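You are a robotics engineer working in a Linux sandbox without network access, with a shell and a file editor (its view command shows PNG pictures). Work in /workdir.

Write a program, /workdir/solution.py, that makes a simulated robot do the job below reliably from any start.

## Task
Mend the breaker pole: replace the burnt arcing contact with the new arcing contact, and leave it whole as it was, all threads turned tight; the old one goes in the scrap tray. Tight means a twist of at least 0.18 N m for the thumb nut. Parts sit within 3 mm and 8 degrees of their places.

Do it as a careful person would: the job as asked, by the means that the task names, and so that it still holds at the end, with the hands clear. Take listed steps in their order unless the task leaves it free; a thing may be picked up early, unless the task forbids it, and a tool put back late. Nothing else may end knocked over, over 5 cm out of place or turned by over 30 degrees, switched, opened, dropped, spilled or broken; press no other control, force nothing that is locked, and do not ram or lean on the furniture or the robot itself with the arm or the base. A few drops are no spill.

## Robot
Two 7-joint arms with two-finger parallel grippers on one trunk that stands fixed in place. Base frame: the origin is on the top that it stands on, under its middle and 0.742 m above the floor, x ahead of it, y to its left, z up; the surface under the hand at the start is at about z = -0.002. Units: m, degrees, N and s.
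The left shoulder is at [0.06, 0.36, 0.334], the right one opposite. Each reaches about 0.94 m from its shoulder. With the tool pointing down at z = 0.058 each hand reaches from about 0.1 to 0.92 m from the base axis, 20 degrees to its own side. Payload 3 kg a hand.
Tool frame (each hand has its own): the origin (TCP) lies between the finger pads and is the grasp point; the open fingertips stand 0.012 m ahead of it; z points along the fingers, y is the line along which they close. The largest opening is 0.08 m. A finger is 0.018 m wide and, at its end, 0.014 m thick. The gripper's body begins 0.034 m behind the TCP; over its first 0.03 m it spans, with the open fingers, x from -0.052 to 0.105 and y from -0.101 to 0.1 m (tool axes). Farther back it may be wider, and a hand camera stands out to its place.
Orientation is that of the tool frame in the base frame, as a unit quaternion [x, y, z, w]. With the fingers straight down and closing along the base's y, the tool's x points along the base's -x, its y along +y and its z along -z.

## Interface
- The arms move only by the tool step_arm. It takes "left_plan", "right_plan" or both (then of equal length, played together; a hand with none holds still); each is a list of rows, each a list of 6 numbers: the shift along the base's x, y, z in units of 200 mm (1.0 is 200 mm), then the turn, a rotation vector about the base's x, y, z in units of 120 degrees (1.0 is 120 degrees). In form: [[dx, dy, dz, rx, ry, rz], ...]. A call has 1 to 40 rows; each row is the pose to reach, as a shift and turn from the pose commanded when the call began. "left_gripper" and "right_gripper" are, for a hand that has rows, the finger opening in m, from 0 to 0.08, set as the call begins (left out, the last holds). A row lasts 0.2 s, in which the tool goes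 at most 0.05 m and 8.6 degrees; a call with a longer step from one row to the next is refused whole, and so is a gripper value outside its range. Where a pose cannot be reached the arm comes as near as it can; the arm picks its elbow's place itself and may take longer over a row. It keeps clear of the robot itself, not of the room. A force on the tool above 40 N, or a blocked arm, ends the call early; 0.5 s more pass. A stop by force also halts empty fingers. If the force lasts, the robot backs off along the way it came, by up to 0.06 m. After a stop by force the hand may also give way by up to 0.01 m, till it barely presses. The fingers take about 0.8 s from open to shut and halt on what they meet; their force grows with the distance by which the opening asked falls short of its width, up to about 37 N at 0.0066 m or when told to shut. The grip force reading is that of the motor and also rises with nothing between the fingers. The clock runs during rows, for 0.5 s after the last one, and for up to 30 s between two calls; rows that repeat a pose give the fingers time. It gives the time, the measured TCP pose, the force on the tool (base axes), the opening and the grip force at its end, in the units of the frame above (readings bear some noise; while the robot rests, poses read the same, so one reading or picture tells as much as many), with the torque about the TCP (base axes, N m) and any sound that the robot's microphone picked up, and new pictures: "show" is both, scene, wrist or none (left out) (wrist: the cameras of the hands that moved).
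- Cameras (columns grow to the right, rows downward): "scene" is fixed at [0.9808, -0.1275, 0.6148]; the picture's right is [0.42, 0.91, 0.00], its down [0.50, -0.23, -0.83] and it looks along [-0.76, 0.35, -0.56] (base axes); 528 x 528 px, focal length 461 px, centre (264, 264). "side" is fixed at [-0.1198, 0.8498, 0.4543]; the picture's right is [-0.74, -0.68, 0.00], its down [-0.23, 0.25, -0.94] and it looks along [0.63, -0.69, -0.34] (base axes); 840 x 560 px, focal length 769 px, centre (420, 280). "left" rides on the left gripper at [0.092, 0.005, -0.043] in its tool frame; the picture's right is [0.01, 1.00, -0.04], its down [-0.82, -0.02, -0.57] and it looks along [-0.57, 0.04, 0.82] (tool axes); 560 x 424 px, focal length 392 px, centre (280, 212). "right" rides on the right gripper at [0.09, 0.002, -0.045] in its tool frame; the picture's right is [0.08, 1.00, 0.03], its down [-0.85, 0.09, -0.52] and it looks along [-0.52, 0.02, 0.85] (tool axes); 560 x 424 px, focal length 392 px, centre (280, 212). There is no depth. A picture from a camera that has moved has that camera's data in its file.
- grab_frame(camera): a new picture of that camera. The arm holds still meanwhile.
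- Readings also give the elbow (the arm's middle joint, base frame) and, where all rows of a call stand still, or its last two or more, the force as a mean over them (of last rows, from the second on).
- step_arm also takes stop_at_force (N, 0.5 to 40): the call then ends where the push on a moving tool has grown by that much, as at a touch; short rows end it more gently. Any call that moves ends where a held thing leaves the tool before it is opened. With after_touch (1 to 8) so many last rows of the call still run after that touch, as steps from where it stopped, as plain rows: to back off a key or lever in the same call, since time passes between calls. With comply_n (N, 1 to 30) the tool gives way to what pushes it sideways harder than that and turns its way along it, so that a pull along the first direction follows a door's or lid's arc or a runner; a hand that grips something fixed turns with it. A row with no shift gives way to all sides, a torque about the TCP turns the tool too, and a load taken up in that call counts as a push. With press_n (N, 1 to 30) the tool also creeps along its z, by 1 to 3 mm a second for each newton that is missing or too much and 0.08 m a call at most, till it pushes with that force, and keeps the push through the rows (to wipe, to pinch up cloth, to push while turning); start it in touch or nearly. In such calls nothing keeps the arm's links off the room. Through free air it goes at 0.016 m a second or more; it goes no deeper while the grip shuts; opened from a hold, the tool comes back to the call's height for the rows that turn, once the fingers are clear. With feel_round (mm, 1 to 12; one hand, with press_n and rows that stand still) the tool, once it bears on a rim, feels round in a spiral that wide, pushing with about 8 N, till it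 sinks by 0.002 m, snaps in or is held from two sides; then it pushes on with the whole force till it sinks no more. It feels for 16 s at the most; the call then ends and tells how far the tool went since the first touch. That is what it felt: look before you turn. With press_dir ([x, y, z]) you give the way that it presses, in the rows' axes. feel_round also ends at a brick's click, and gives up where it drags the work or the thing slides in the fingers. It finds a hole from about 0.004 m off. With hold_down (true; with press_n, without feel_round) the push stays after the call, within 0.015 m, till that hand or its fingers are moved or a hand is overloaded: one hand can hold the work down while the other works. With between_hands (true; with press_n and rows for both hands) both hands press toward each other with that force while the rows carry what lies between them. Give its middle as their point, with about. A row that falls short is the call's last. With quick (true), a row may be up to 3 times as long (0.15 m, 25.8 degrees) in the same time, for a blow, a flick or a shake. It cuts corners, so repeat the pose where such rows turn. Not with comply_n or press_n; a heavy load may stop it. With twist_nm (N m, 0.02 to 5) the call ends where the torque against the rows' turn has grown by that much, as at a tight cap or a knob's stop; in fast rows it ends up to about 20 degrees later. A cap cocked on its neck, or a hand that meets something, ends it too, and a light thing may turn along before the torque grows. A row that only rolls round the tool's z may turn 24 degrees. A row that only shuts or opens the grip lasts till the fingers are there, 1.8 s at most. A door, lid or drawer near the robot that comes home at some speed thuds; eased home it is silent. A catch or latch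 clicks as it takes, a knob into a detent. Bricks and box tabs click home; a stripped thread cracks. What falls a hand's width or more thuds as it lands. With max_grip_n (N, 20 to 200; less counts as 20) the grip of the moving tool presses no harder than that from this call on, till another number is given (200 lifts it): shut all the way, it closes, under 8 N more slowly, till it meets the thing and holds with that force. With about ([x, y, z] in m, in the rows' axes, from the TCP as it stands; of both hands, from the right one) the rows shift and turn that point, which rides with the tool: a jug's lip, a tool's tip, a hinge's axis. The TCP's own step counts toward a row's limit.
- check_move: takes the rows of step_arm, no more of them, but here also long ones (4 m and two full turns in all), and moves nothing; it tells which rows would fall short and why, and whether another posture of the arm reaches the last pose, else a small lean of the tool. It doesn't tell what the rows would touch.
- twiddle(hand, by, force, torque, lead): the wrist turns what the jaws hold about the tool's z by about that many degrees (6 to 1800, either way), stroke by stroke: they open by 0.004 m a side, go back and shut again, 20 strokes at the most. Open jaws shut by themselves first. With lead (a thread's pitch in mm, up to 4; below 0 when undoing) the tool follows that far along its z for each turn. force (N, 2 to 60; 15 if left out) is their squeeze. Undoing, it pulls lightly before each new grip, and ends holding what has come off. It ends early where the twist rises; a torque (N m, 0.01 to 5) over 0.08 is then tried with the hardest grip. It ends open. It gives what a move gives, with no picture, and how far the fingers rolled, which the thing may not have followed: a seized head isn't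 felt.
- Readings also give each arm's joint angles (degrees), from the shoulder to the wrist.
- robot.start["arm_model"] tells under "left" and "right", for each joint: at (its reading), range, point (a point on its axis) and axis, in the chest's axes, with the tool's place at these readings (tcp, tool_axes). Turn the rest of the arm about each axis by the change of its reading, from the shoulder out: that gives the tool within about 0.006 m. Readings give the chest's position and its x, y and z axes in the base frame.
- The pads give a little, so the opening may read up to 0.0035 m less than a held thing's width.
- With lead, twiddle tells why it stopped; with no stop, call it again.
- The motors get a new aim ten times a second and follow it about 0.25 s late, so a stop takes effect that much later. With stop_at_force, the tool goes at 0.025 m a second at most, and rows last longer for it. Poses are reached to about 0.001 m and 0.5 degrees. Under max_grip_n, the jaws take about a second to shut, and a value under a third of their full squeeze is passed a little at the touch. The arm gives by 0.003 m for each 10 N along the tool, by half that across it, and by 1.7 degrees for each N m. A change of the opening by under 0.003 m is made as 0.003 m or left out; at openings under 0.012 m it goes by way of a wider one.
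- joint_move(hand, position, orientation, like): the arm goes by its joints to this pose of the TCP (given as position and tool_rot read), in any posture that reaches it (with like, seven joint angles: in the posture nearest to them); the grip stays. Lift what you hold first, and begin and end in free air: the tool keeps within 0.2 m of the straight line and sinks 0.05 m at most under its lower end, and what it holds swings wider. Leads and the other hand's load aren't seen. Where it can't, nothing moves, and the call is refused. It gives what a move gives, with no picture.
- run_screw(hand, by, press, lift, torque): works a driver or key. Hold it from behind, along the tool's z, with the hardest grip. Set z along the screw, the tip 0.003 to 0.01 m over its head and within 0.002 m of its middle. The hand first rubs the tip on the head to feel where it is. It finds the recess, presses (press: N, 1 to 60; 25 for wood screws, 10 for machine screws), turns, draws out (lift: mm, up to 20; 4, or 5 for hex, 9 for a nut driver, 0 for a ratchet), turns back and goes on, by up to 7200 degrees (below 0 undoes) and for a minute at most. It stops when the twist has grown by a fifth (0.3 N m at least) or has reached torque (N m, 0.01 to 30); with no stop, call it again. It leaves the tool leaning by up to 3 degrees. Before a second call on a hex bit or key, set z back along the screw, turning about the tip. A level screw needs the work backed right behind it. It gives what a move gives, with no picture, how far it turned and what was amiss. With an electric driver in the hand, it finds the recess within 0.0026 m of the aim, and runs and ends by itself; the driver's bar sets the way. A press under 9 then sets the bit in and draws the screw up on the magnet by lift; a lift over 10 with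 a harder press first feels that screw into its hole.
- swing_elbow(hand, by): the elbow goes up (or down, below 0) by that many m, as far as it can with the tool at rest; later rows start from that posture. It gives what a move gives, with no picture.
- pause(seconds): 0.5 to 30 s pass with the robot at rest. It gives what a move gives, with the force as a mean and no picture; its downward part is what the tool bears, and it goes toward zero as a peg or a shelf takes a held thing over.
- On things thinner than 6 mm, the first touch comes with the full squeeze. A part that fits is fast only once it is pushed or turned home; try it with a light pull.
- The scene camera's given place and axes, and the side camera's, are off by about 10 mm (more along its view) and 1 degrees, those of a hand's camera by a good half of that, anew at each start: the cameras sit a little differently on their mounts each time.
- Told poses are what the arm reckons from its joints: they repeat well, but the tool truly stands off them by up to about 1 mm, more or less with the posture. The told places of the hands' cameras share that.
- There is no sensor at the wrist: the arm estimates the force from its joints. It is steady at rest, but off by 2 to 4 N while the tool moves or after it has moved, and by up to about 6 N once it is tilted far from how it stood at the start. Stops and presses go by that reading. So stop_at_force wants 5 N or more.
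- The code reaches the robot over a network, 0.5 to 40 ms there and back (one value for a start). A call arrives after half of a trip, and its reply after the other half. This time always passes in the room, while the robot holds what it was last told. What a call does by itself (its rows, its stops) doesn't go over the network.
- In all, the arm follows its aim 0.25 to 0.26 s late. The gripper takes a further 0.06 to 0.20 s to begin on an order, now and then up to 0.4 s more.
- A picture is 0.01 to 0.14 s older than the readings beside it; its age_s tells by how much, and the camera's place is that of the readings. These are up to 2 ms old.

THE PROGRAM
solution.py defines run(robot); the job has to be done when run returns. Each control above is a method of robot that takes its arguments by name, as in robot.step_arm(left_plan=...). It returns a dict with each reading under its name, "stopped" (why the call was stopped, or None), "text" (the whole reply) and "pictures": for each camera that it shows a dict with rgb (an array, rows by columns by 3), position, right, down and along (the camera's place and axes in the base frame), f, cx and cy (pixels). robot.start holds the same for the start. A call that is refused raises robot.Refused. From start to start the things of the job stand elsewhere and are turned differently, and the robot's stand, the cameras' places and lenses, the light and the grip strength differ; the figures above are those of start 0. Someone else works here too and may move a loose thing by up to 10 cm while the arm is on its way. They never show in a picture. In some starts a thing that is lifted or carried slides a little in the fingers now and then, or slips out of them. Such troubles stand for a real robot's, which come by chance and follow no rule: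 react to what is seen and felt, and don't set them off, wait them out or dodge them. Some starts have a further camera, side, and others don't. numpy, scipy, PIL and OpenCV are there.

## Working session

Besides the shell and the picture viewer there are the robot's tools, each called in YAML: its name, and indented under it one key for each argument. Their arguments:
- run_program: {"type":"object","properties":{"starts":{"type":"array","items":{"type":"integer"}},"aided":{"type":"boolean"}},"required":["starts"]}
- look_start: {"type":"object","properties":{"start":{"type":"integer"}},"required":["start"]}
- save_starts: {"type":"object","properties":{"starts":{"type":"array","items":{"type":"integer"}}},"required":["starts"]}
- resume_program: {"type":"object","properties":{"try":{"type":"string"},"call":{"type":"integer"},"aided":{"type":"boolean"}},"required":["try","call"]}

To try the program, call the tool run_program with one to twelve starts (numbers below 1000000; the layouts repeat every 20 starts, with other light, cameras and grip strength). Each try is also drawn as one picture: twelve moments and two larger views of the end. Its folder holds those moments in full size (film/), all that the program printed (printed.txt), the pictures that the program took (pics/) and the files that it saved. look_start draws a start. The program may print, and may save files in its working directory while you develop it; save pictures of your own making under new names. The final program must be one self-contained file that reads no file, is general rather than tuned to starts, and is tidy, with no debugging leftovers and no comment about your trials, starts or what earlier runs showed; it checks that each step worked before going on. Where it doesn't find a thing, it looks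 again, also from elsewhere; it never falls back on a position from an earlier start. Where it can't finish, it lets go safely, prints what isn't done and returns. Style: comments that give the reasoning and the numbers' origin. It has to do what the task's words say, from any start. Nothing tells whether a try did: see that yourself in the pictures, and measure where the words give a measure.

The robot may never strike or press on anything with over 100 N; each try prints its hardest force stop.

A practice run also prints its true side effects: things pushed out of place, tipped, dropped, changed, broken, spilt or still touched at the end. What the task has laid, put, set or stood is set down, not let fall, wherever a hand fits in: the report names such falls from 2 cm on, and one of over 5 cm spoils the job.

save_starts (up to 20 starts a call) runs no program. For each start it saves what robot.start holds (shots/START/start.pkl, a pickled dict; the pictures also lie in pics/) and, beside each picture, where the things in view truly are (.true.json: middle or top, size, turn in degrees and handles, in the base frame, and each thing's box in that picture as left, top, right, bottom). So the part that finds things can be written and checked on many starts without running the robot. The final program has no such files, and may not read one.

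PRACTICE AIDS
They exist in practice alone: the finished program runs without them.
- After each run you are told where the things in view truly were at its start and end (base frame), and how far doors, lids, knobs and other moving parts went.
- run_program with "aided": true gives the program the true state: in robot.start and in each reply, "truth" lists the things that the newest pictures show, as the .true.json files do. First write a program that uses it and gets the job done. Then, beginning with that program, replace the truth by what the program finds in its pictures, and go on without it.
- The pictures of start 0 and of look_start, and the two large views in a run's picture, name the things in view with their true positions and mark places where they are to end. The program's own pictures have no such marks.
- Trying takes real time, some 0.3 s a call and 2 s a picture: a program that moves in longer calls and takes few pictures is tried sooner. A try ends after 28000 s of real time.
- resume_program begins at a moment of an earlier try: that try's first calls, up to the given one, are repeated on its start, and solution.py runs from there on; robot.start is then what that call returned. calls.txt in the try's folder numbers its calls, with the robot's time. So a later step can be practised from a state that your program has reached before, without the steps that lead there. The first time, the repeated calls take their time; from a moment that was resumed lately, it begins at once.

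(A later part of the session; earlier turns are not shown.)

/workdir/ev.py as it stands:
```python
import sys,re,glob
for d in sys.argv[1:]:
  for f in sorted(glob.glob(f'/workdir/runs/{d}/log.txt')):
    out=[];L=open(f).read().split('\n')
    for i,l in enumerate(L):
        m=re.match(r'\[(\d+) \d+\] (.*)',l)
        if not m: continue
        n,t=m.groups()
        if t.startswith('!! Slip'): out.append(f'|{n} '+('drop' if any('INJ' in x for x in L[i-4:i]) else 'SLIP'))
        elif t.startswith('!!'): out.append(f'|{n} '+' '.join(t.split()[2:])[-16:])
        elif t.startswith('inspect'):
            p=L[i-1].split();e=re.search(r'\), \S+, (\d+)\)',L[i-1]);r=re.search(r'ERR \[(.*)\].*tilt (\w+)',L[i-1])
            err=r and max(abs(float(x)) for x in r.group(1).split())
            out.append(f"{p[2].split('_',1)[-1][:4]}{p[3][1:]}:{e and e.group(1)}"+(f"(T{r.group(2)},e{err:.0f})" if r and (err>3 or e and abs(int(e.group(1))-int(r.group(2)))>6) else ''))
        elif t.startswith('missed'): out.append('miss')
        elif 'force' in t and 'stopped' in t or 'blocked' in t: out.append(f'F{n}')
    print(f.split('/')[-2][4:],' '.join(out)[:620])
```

run_program:
  starts: [20,21,22,23,26,29,30,34,35,37,38,39]

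```text
start 20: the program ran to its end; ended at 1198 s after 724 calls; force stops 0; side effects: none; picture: runs/020_start20/film.png
truly, at the start (base frame, m): arcing contact middle [0.266, 0.347, 0.022], turned 10.0 degrees; arc hood middle [0.341, 0.145, 0.079], turned -88.0 degrees; thumb nut middle [0.339, 0.212, 0.062], turned -88.0 degrees; thumb nut middle [0.344, 0.078, 0.062], turned -88.0 degrees; pole scrap top [0.372, -0.115, 0.002], turned -105.0 degrees; leaflet middle [0.625, 0.045, 0.124], turned -80.0 degrees; scrap tray middle [0.372, -0.115, 0.013], turned -105.0 degrees
truly, at the end (base frame, m): arcing contact middle [0.341, 0.145, 0.057], turned -88.0 degrees; arc hood middle [0.342, 0.145, 0.079], turned -88.0 degrees; thumb nut middle [0.339, 0.212, 0.062], turned -100.0 degrees; thumb nut middle [0.344, 0.078, 0.062], turned -90.0 degrees; burnt arcing contact middle [0.365, -0.118, 0.025], turned -68.0 degrees; pole scrap top [0.372, -0.115, 0.002], turned -105.0 degrees
calls 724 clock 1198 pics 46 real 1333 cpu 73

start 21: the program ran to its end; ended at 1199 s after 726 calls; force stops 0; side effects: none; picture: runs/020_start21/film.png
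truly, at the start (base frame, m): arcing contact middle [0.267, 0.182, 0.023], turned -28.0 degrees; arc hood middle [0.27, -0.001, 0.086], turned -83.0 degrees; thumb nut middle [0.261, 0.072, 0.069], turned 65.0 degrees; thumb nut middle [0.278, -0.074, 0.067], turned -83.0 degrees; pole scrap top [0.335, -0.281, 0.001], turned -87.0 degrees; leaflet middle [0.537, -0.021, 0.123], turned -67.0 degrees; scrap tray middle [0.335, -0.281, 0.013], turned -87.0 degrees
truly, at the end (base frame, m): arcing contact middle [0.27, -0.001, 0.062], turned -83.0 degrees; arc hood middle [0.269, -0.001, 0.086], turned -83.0 degrees; thumb nut middle [0.261, 0.072, 0.067], turned -89.0 degrees; thumb nut middle [0.278, -0.074, 0.067], turned -103.0 degrees; burnt arcing contact middle [0.328, -0.284, 0.027], turned -87.0 degrees; pole scrap top [0.335, -0.281, 0.001], turned -87.0 degrees
calls 726 clock 1199 pics 53 real 1296 cpu 76

start 22: the program ran to its end; ended at 1352 s after 909 calls; force stops 0; side effects: none; picture: runs/020_start22/film.png
truly, at the start (base frame, m): arcing contact middle [0.327, 0.151, 0.013], turned 95.0 degrees; arc hood middle [0.27, -0.042, 0.069], turned -96.0 degrees; thumb nut middle [0.276, 0.023, 0.053], turned -5.0 degrees; thumb nut middle [0.263, -0.108, 0.054], turned -124.0 degrees; pole scrap top [0.276, -0.296, -0.006], turned -92.0 degrees; leaflet middle [0.537, -0.102, 0.13], turned -102.0 degrees; scrap tray middle [0.276, -0.296, 0.006], turned -92.0 degrees
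truly, at the end (base frame, m): arcing contact middle [0.269, -0.042, 0.048], turned 84.0 degrees; arc hood middle [0.27, -0.043, 0.069], turned -96.0 degrees; thumb nut middle [0.276, 0.023, 0.053], turned -95.0 degrees; thumb nut middle [0.263, -0.108, 0.053], turned -134.0 degrees; burnt arcing contact middle [0.276, -0.296, 0.017], turned -93.0 degrees; pole scrap top [0.276, -0.296, -0.006], turned -92.0 degrees
calls 909 clock 1352 pics 63 real 1440 cpu 120

start 23: the program ran to its end; ended at 1103 s after 672 calls; force stops 0; side effects: none; picture: runs/020_start23/film.png
truly, at the start (base frame, m): arcing contact middle [0.334, 0.329, 0.016], turned -150.0 degrees; arc hood middle [0.358, 0.011, 0.073], turned -94.0 degrees; thumb nut middle [0.362, 0.078, 0.057], turned -94.0 degrees; thumb nut middle [0.353, -0.056, 0.057], turned -94.0 degrees; pole scrap top [0.348, -0.266, -0.004], turned -83.0 degrees; leaflet middle [0.626, -0.086, 0.122], turned -88.0 degrees; scrap tray middle [0.348, -0.266, 0.008], turned -83.0 degrees
truly, at the end (base frame, m): arcing contact middle [0.358, 0.012, 0.052], turned 86.0 degrees; arc hood middle [0.357, 0.011, 0.073], turned -93.0 degrees; thumb nut middle [0.362, 0.078, 0.057], turned -89.0 degrees; thumb nut middle [0.353, -0.056, 0.057], turned -74.0 degrees; burnt arcing contact middle [0.346, -0.268, 0.02], turned -83.0 degrees; pole scrap top [0.348, -0.266, -0.004], turned -83.0 degrees
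calls 672 clock 1103 pics 49 real 1175 cpu 72

start 26: the program ran to its end; ended at 1235 s after 730 calls; force stops 0; side effects: none; picture: runs/020_start26/film.png
truly, at the start (base frame, m): arcing contact middle [0.359, 0.158, 0.016], turned -137.0 degrees; arc hood middle [0.261, 0.009, 0.076], turned -94.0 degrees; thumb nut middle [0.265, 0.079, 0.059], turned 45.0 degrees; thumb nut middle [0.256, -0.062, 0.059], turned 104.0 degrees; pole scrap top [0.294, -0.25, -0.005], turned -105.0 degrees; leaflet middle [0.493, 0.076, 0.124], turned -93.0 degrees; scrap tray middle [0.294, -0.25, 0.007], turned -105.0 degrees
truly, at the end (base frame, m): arcing contact middle [0.26, 0.009, 0.054], turned 87.0 degrees; arc hood middle [0.261, 0.009, 0.076], turned -94.0 degrees; thumb nut middle [0.265, 0.079, 0.059], turned -97.0 degrees; thumb nut middle [0.256, -0.062, 0.059], turned -95.0 degrees; burnt arcing contact middle [0.295, -0.252, 0.02], turned -105.0 degrees; pole scrap top [0.294, -0.25, -0.005], turned -105.0 degrees
calls 730 clock 1235 pics 50 real 1302 cpu 72

start 29: the program ran to its end; ended at 1125 s after 674 calls; force stops 0; side effects: none; picture: runs/020_start29/film.png
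truly, at the start (base frame, m): arcing contact middle [0.273, 0.198, 0.024], turned 60.0 degrees; arc hood middle [0.311, 0.066, 0.085], turned -84.0 degrees; thumb nut middle [0.303, 0.138, 0.067], turned -84.0 degrees; thumb nut middle [0.319, -0.005, 0.067], turned -84.0 degrees; pole scrap top [0.364, -0.225, 0.002], turned -74.0 degrees; leaflet middle [0.568, 0.024, 0.136], turned -88.0 degrees; scrap tray middle [0.364, -0.225, 0.014], turned -74.0 degrees
truly, at the end (base frame, m): arcing contact middle [0.311, 0.067, 0.062], turned 96.0 degrees; arc hood middle [0.311, 0.066, 0.085], turned -84.0 degrees; thumb nut middle [0.303, 0.138, 0.067], turned -97.0 degrees; thumb nut middle [0.319, -0.005, 0.067], turned -91.0 degrees; burnt arcing contact middle [0.373, -0.221, 0.028], turned -74.0 degrees; pole scrap top [0.364, -0.225, 0.002], turned -74.0 degrees
calls 674 clock 1125 pics 46 real 1225 cpu 69

start 30: the program ran to its end; ended at 1421 s after 844 calls; force stops 0; side effects: none; picture: runs/020_start30/film.png
truly, at the start (base frame, m): arcing contact middle [0.133, 0.054, 0.021], turned 46.0 degrees; arc hood middle [0.285, 0.085, 0.075], turned -87.0 degrees; thumb nut middle [0.282, 0.149, 0.061], turned 9.0 degrees; thumb nut middle [0.288, 0.021, 0.06], turned -32.0 degrees; pole scrap top [0.333, -0.171, 0.002], turned -89.0 degrees; leaflet middle [0.517, 0.11, 0.122], turned -85.0 degrees; scrap tray middle [0.333, -0.171, 0.013], turned -89.0 degrees
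truly, at the end (base frame, m): arc hood middle [0.285, 0.085, 0.075], turned -87.0 degrees; thumb nut middle [0.282, 0.149, 0.059], turned -77.0 degrees; thumb nut middle [0.288, 0.021, 0.059], turned -66.0 degrees; burnt arcing contact middle [0.334, -0.166, 0.024], turned -89.0 degrees; pole scrap top [0.333, -0.171, 0.002], turned -89.0 degrees
calls 844 clock 1421 pics 58 real 1522 cpu 113

start 34: the program ran to its end; ended at 1222 s after 739 calls; force stops 1, the hardest at 40 N; side effects: none; picture: runs/020_start34/film.png
truly, at the start (base frame, m): arcing contact middle [0.23, 0.137, 0.019], turned -32.0 degrees; arc hood middle [0.321, -0.059, 0.073], turned -94.0 degrees; thumb nut middle [0.325, 0.005, 0.057], turned -94.0 degrees; thumb nut middle [0.317, -0.122, 0.057], turned -94.0 degrees; pole scrap top [0.337, -0.306, 0.0], turned -89.0 degrees; leaflet middle [0.54, 0.012, 0.128], turned -81.0 degrees; scrap tray middle [0.337, -0.306, 0.012], turned -89.0 degrees
truly, at the end (base frame, m): arcing contact middle [0.321, -0.059, 0.053], turned -94.0 degrees; arc hood middle [0.322, -0.058, 0.073], turned -94.0 degrees; thumb nut middle [0.325, 0.005, 0.057], turned -78.0 degrees; thumb nut middle [0.317, -0.122, 0.057], turned -65.0 degrees; burnt arcing contact middle [0.334, -0.304, 0.023], turned -96.0 degrees; pole scrap top [0.337, -0.306, 0.0], turned -89.0 degrees
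calls 739 clock 1222 pics 49 real 1329 cpu 73

start 35: the program ran to its end; ended at 1093 s after 656 calls; force stops 0; side effects: none; picture: runs/020_start35/film.png
truly, at the start (base frame, m): arcing contact middle [0.243, 0.155, 0.014], turned -62.0 degrees; arc hood middle [0.383, -0.013, 0.07], turned -89.0 degrees; thumb nut middle [0.384, -0.079, 0.055], turned 89.0 degrees; pole scrap top [0.389, -0.28, -0.006], turned -90.0 degrees; leaflet middle [0.608, 0.067, 0.124], turned -81.0 degrees; scrap tray middle [0.389, -0.28, 0.006], turned -90.0 degrees
truly, at the end (base frame, m): arcing contact middle [0.383, -0.013, 0.048], turned -89.0 degrees; arc hood middle [0.384, -0.014, 0.07], turned -89.0 degrees; thumb nut middle [0.382, 0.053, 0.053], turned -106.0 degrees; thumb nut middle [0.384, -0.079, 0.053], turned -54.0 degrees; burnt arcing contact middle [0.389, -0.28, 0.018], turned -90.0 degrees; pole scrap top [0.389, -0.28, -0.006], turned -90.0 degrees
calls 656 clock 1093 pics 46 real 1202 cpu 73

start 37: the program ran to its end; ended at 1329 s after 802 calls; force stops 0; side effects: none; picture: runs/020_start37/film.png
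truly, at the start (base frame, m): arcing contact middle [0.238, 0.348, 0.013], turned -102.0 degrees; arc hood middle [0.37, 0.1, 0.069], turned -84.0 degrees; thumb nut middle [0.363, 0.164, 0.053], turned 157.0 degrees; thumb nut middle [0.376, 0.035, 0.054], turned 38.0 degrees; pole scrap top [0.432, -0.154, -0.006], turned -94.0 degrees; leaflet middle [0.594, 0.21, 0.13], turned -103.0 degrees; scrap tray middle [0.432, -0.154, 0.005], turned -94.0 degrees
truly, at the end (base frame, m): arcing contact middle [0.369, 0.099, 0.048], turned 96.0 degrees; arc hood middle [0.37, 0.1, 0.069], turned -84.0 degrees; thumb nut middle [0.363, 0.164, 0.053], turned -110.0 degrees; thumb nut middle [0.376, 0.035, 0.053], turned -66.0 degrees; burnt arcing contact middle [0.426, -0.154, 0.017], turned -102.0 degrees; pole scrap top [0.432, -0.154, -0.006], turned -94.0 degrees
calls 802 clock 1329 pics 51 real 1389 cpu 79

start 38: the program ran to its end; ended at 1235 s after 732 calls; force stops 0; side effects: none; picture: runs/020_start38/film.png
truly, at the start (base frame, m): arcing contact middle [0.223, 0.096, 0.017], turned -35.0 degrees; arc hood middle [0.365, 0.085, 0.076], turned -87.0 degrees; thumb nut middle [0.36, 0.154, 0.061], turned -114.0 degrees; thumb nut middle [0.369, 0.016, 0.059], turned 115.0 degrees; pole scrap top [0.405, -0.173, -0.003], turned -99.0 degrees; leaflet middle [0.595, 0.202, 0.126], turned -101.0 degrees; scrap tray middle [0.405, -0.173, 0.009], turned -99.0 degrees
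truly, at the end (base frame, m): arcing contact middle [0.365, 0.086, 0.054], turned -87.0 degrees; arc hood middle [0.365, 0.085, 0.076], turned -87.0 degrees; thumb nut middle [0.36, 0.154, 0.059], turned -72.0 degrees; thumb nut middle [0.369, 0.016, 0.059], turned -53.0 degrees; burnt arcing contact middle [0.402, -0.174, 0.021], turned -99.0 degrees; pole scrap top [0.405, -0.173, -0.003], turned -99.0 degrees
calls 732 clock 1235 pics 46 real 1326 cpu 72

start 39: the program ran to its end; ended at 1300 s after 746 calls; force stops 0; side effects: none; picture: runs/020_start39/film.png
truly, at the start (base frame, m): arcing contact middle [0.357, 0.135, 0.021], turned -176.0 degrees; arc hood middle [0.309, -0.016, 0.078], turned -89.0 degrees; thumb nut middle [0.308, 0.051, 0.063], turned -131.0 degrees; thumb nut middle [0.31, -0.083, 0.061], turned -89.0 degrees; pole scrap top [0.358, -0.277, 0.001], turned -86.0 degrees; leaflet middle [0.543, -0.091, 0.125], turned -75.0 degrees; scrap tray middle [0.358, -0.277, 0.012], turned -86.0 degrees
truly, at the end (base frame, m): arcing contact middle [0.309, -0.016, 0.056], turned -89.0 degrees; arc hood middle [0.309, -0.016, 0.078], turned -89.0 degrees; thumb nut middle [0.308, 0.051, 0.061], turned -97.0 degrees; thumb nut middle [0.31, -0.083, 0.061], turned -67.0 degrees; burnt arcing contact middle [0.359, -0.276, 0.025], turned -86.0 degrees; pole scrap top [0.358, -0.277, 0.001], turned -86.0 degrees
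calls 746 clock 1300 pics 46 real 1399 cpu 71
```

```bash
cd /workdir; python ev.py '020_*'; grep -n -B6 -A6 "40 N\|above 40\|force on the tool rose\|overload" runs/020_start34/log.txt | cut -c1-260 | head -40; grep -h "strokes\|twist .* 1$" runs/020_start*/log.txt | awk '{printf "%s %s %s; ", $3,$4,$5}'
```

```text
start20 
start21 |250 SLIP righ.92:0 |365 SLIP new_.99:0
start22 |265 SLIP righ.90:0 |371 this arm's reach |420 this arm's reach |465 this arm's reach |512 this arm's reach |618 SLIP hood.75:0
start23 new_.92:0 miss
start26 |275 SLIP righ.98:0
start29 
start30 new_.60:77 new_.94:0 miss |450 n't where it was keep.00:0 miss
start34 F193 left.89:0
start35 
start37 |353 SLIP keep.00:0 miss |634 n't where it was left.97:0 miss
start38 
start39 
9-[184 309] strokes 44
10-[186 312] plan 0.1s left nut left ('take yaw -68 tilt 0', 'put', array([410., 360.,  11.]), -68, 0, 0.016)
11-[190 318] 02_held 0.66 (array([409.6, 359.7,  76.9]), -68.2, 0)  [-0.11  0.18 -0.38] 0.66 [-0.11  0.18 -0.38]
12-[190 318] bare 172 0
13-[192 326]     step_arm stopped in row 13 (left hand): touch
14-[192 326] down [-0.2   0.01  0.74]
15:[193 326]     step_arm stopped in row 1 (left hand): the force on the tool passed its limit at 40 N (the readings are from after the stop); the commanded pose is now the measured one
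16-[195 328] 03_left_nut 0.00 None 
17-[195 328] >> hunt left nut
18-[212 345] 04_left_nut 0.89 (array([410.5, 359.1,  -3.4]), -10.0, 0)  inspect
19-[212 345] 05_left_nut 0.89 (array([410.5, 359.1,  -3.4]), -10.0, 0)  inspect
20-[212 345] 06_left_nut 0.89 (array([410.5, 359.1,  -3.4]), -10.0, 0)  inspect
21-[212 345] inspect 3.3s True
strokes 43 ; strokes 43 ; twist 43 1; twist 43 1; twist 45 1; strokes 26 ; strokes 36 ; twist 37 1; twist 39 1; twist 26 1; twist 37 1; strokes 36 ; strokes 31 ; twist 34 1; twist 38 1; twist 39 1; strokes 35 ; strokes 35 ; twist 35 1; twist 35 1; strokes 37 ; strokes 36 ; strokes 0 ; twist 40 1; twist 40 1; strokes 38 ; strokes 38 ; twist 38 1; twist 38 1; strokes 41 ; strokes 42 ; twist 50 1; twist 53 1; twist 51 1; twist 53 1; strokes 44 ; strokes 44 ; twist 44 1; twist 44 1; strokes 37 ; strokes 27 ; twist 33 1; twist 38 1; twist 38 1; strokes 46 ; strokes 40 ; twist 49 1; twist 50 1; strokes 33 ; strokes 43 ; twist 47 1; twist 41 1; twist 44 1; twist 47 1; strokes 35 ; strokes 49 ; twist 49 1; twist 51 1; twist 50 1; 
```

```bash
cd /workdir && grep -n "new.contact\|home\|insert\|press" runs/020_start30/log.txt | sed 's/array//g; s/(//g; s/)//g; s/  */ /g' | cut -c1-170; ls runs/020_start30
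```

```text
3:[45 72] >> hunt new contact
4:[62 99] 01_new_contact 0.60 [327.8, 35.8, 13.7], -130.5, 77 inspect
5:[62 99] 02_new_contact 0.60 [327.8, 35.8, 13.7], -130.5, 77 inspect
6:[62 99] 03_new_contact 0.60 [327.8, 35.8, 13.7], -130.5, 77 inspect
8:[67 134] 04_new_contact 0.95 [134.2, 54.6, -1.7], 134.8, 0 wide
9:[82 154] 05_new_contact 0.94 [133.5, 55. , -1.7], 135.3, 0 inspect
10:[82 154] 06_new_contact 0.94 [133.5, 55. , -1.7], 135.3, 0 inspect
11:[82 154] 07_new_contact 0.94 [133.5, 55. , -1.7], 135.3, 0 inspect
15:[115 206] survey 72.6s 'leaflet', [429., 106., -2.], 5, '' 'tray', [ 331., -172., -2.], 1, '' 'new contact', [133., 55., -2.], 135, '' 'hood', [285., 85., 45.], 3, ''
68:[415 720] >> put_on new contact
69:[416 720] plan 0.7s new contact right 'take yaw 135 tilt 0', 'put', [285., 85., 69.], 3, 0, 0.016
70:[420 727] 27_new_contact 0.93 [133.9, 54.3, -1.7], 135.6, 0 
76:[437 753] insert [ 0.06 0.23 -0.07] -0.31
77:[438 756] press 0 [ -5.3 -13. 29. ] False
78:[442 761] 29_new_contact 0.98 [285.1, 85.5, 32. ], 2.3, 0 
79:[442 761] home [-0.04 0.37 -0.2 ] True
95:[491 828] insert [-0.18 0.3 1.45] -0.08
97:[492 831] press 0 [ -6.1 -11.8 28.9] True
99:[496 835] home [-0.03 0.13 -0.02] True
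106:[522 874] insert [-0.36 0.02 0.19] -0.31
108:[525 877] home [0.06 0.26 0.1 ] True
117:[546 911] insert [ 0.1 -0.56 -0.07] -0.4
138:[683 1124] home [-0.05 -0.04 -0.47] True
145:[703 1160] insert [-0.58 -0.15 -0.26] -0.08
166:[840 1413] home [-0.05 0.06 0.12] True
01_new_contact.pkl
01_new_contact.png
02_new_contact.pkl
02_new_contact.png
03_new_contact.pkl
03_new_contact.png
04_new_contact.pkl
04_new_contact.png
05_new_contact.pkl
05_new_contact.png
06_new_contact.pkl
06_new_contact.png
07_new_contact.pkl
07_new_contact.png
08_left_nut.pkl
08_left_nut.png
09_held.pkl
09_held.png
10_left_nut.pkl
10_left_nut.png
11_right_nut.pkl
11_right_nut.png
12_held.pkl
12_held.png
13_right_nut.pkl
13_right_nut.png
14_hood.pkl
14_hood.png
15_held.pkl
15_held.png
16_hood.pkl
16_hood.png
17_keeper.pkl
17_keeper.png
18_held.pkl
18_held.png
19_keeper.pkl
19_keeper.png
20_burnt_contact.pkl
20_burnt_contact.png
21_held.pkl
21_held.png
22_tray.pkl
22_tray.png
23_held.pkl
23_held.png
24_tray.pkl
24_tray.png
25_burnt_contact.pkl
25_burnt_contact.png
26_tray.pkl
26_tray.png
27_new_contact.pkl
27_new_contact.png
28_held.pkl
28_held.png
29_new_contact.pkl
29_new_contact.png
30_keeper.pkl
30_keeper.png
31_keeper.pkl
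31_keeper.png
32_keeper.pkl
32_keeper.png
33_keeper.pkl
33_keeper.png
34_keeper.pkl
34_keeper.png
35_held.pkl
35_held.png
36_keeper.pkl
36_keeper.png
37_hood.pkl
37_hood.png
38_held.pkl
38_held.png
39_hood.pkl
39_hood.png
40_right_nut.pkl
40_right_nut.png
41_held.pkl
41_held.png
42_right_nut.pkl
42_right_nut.png
43_left_nut.pkl
43_left_nut.png
44_held.pkl
44_held.png
45_left_nut.pkl
45_left_nut.png
calls.txt
film
film.png
log.txt
pics
printed.txt
solution.py
```

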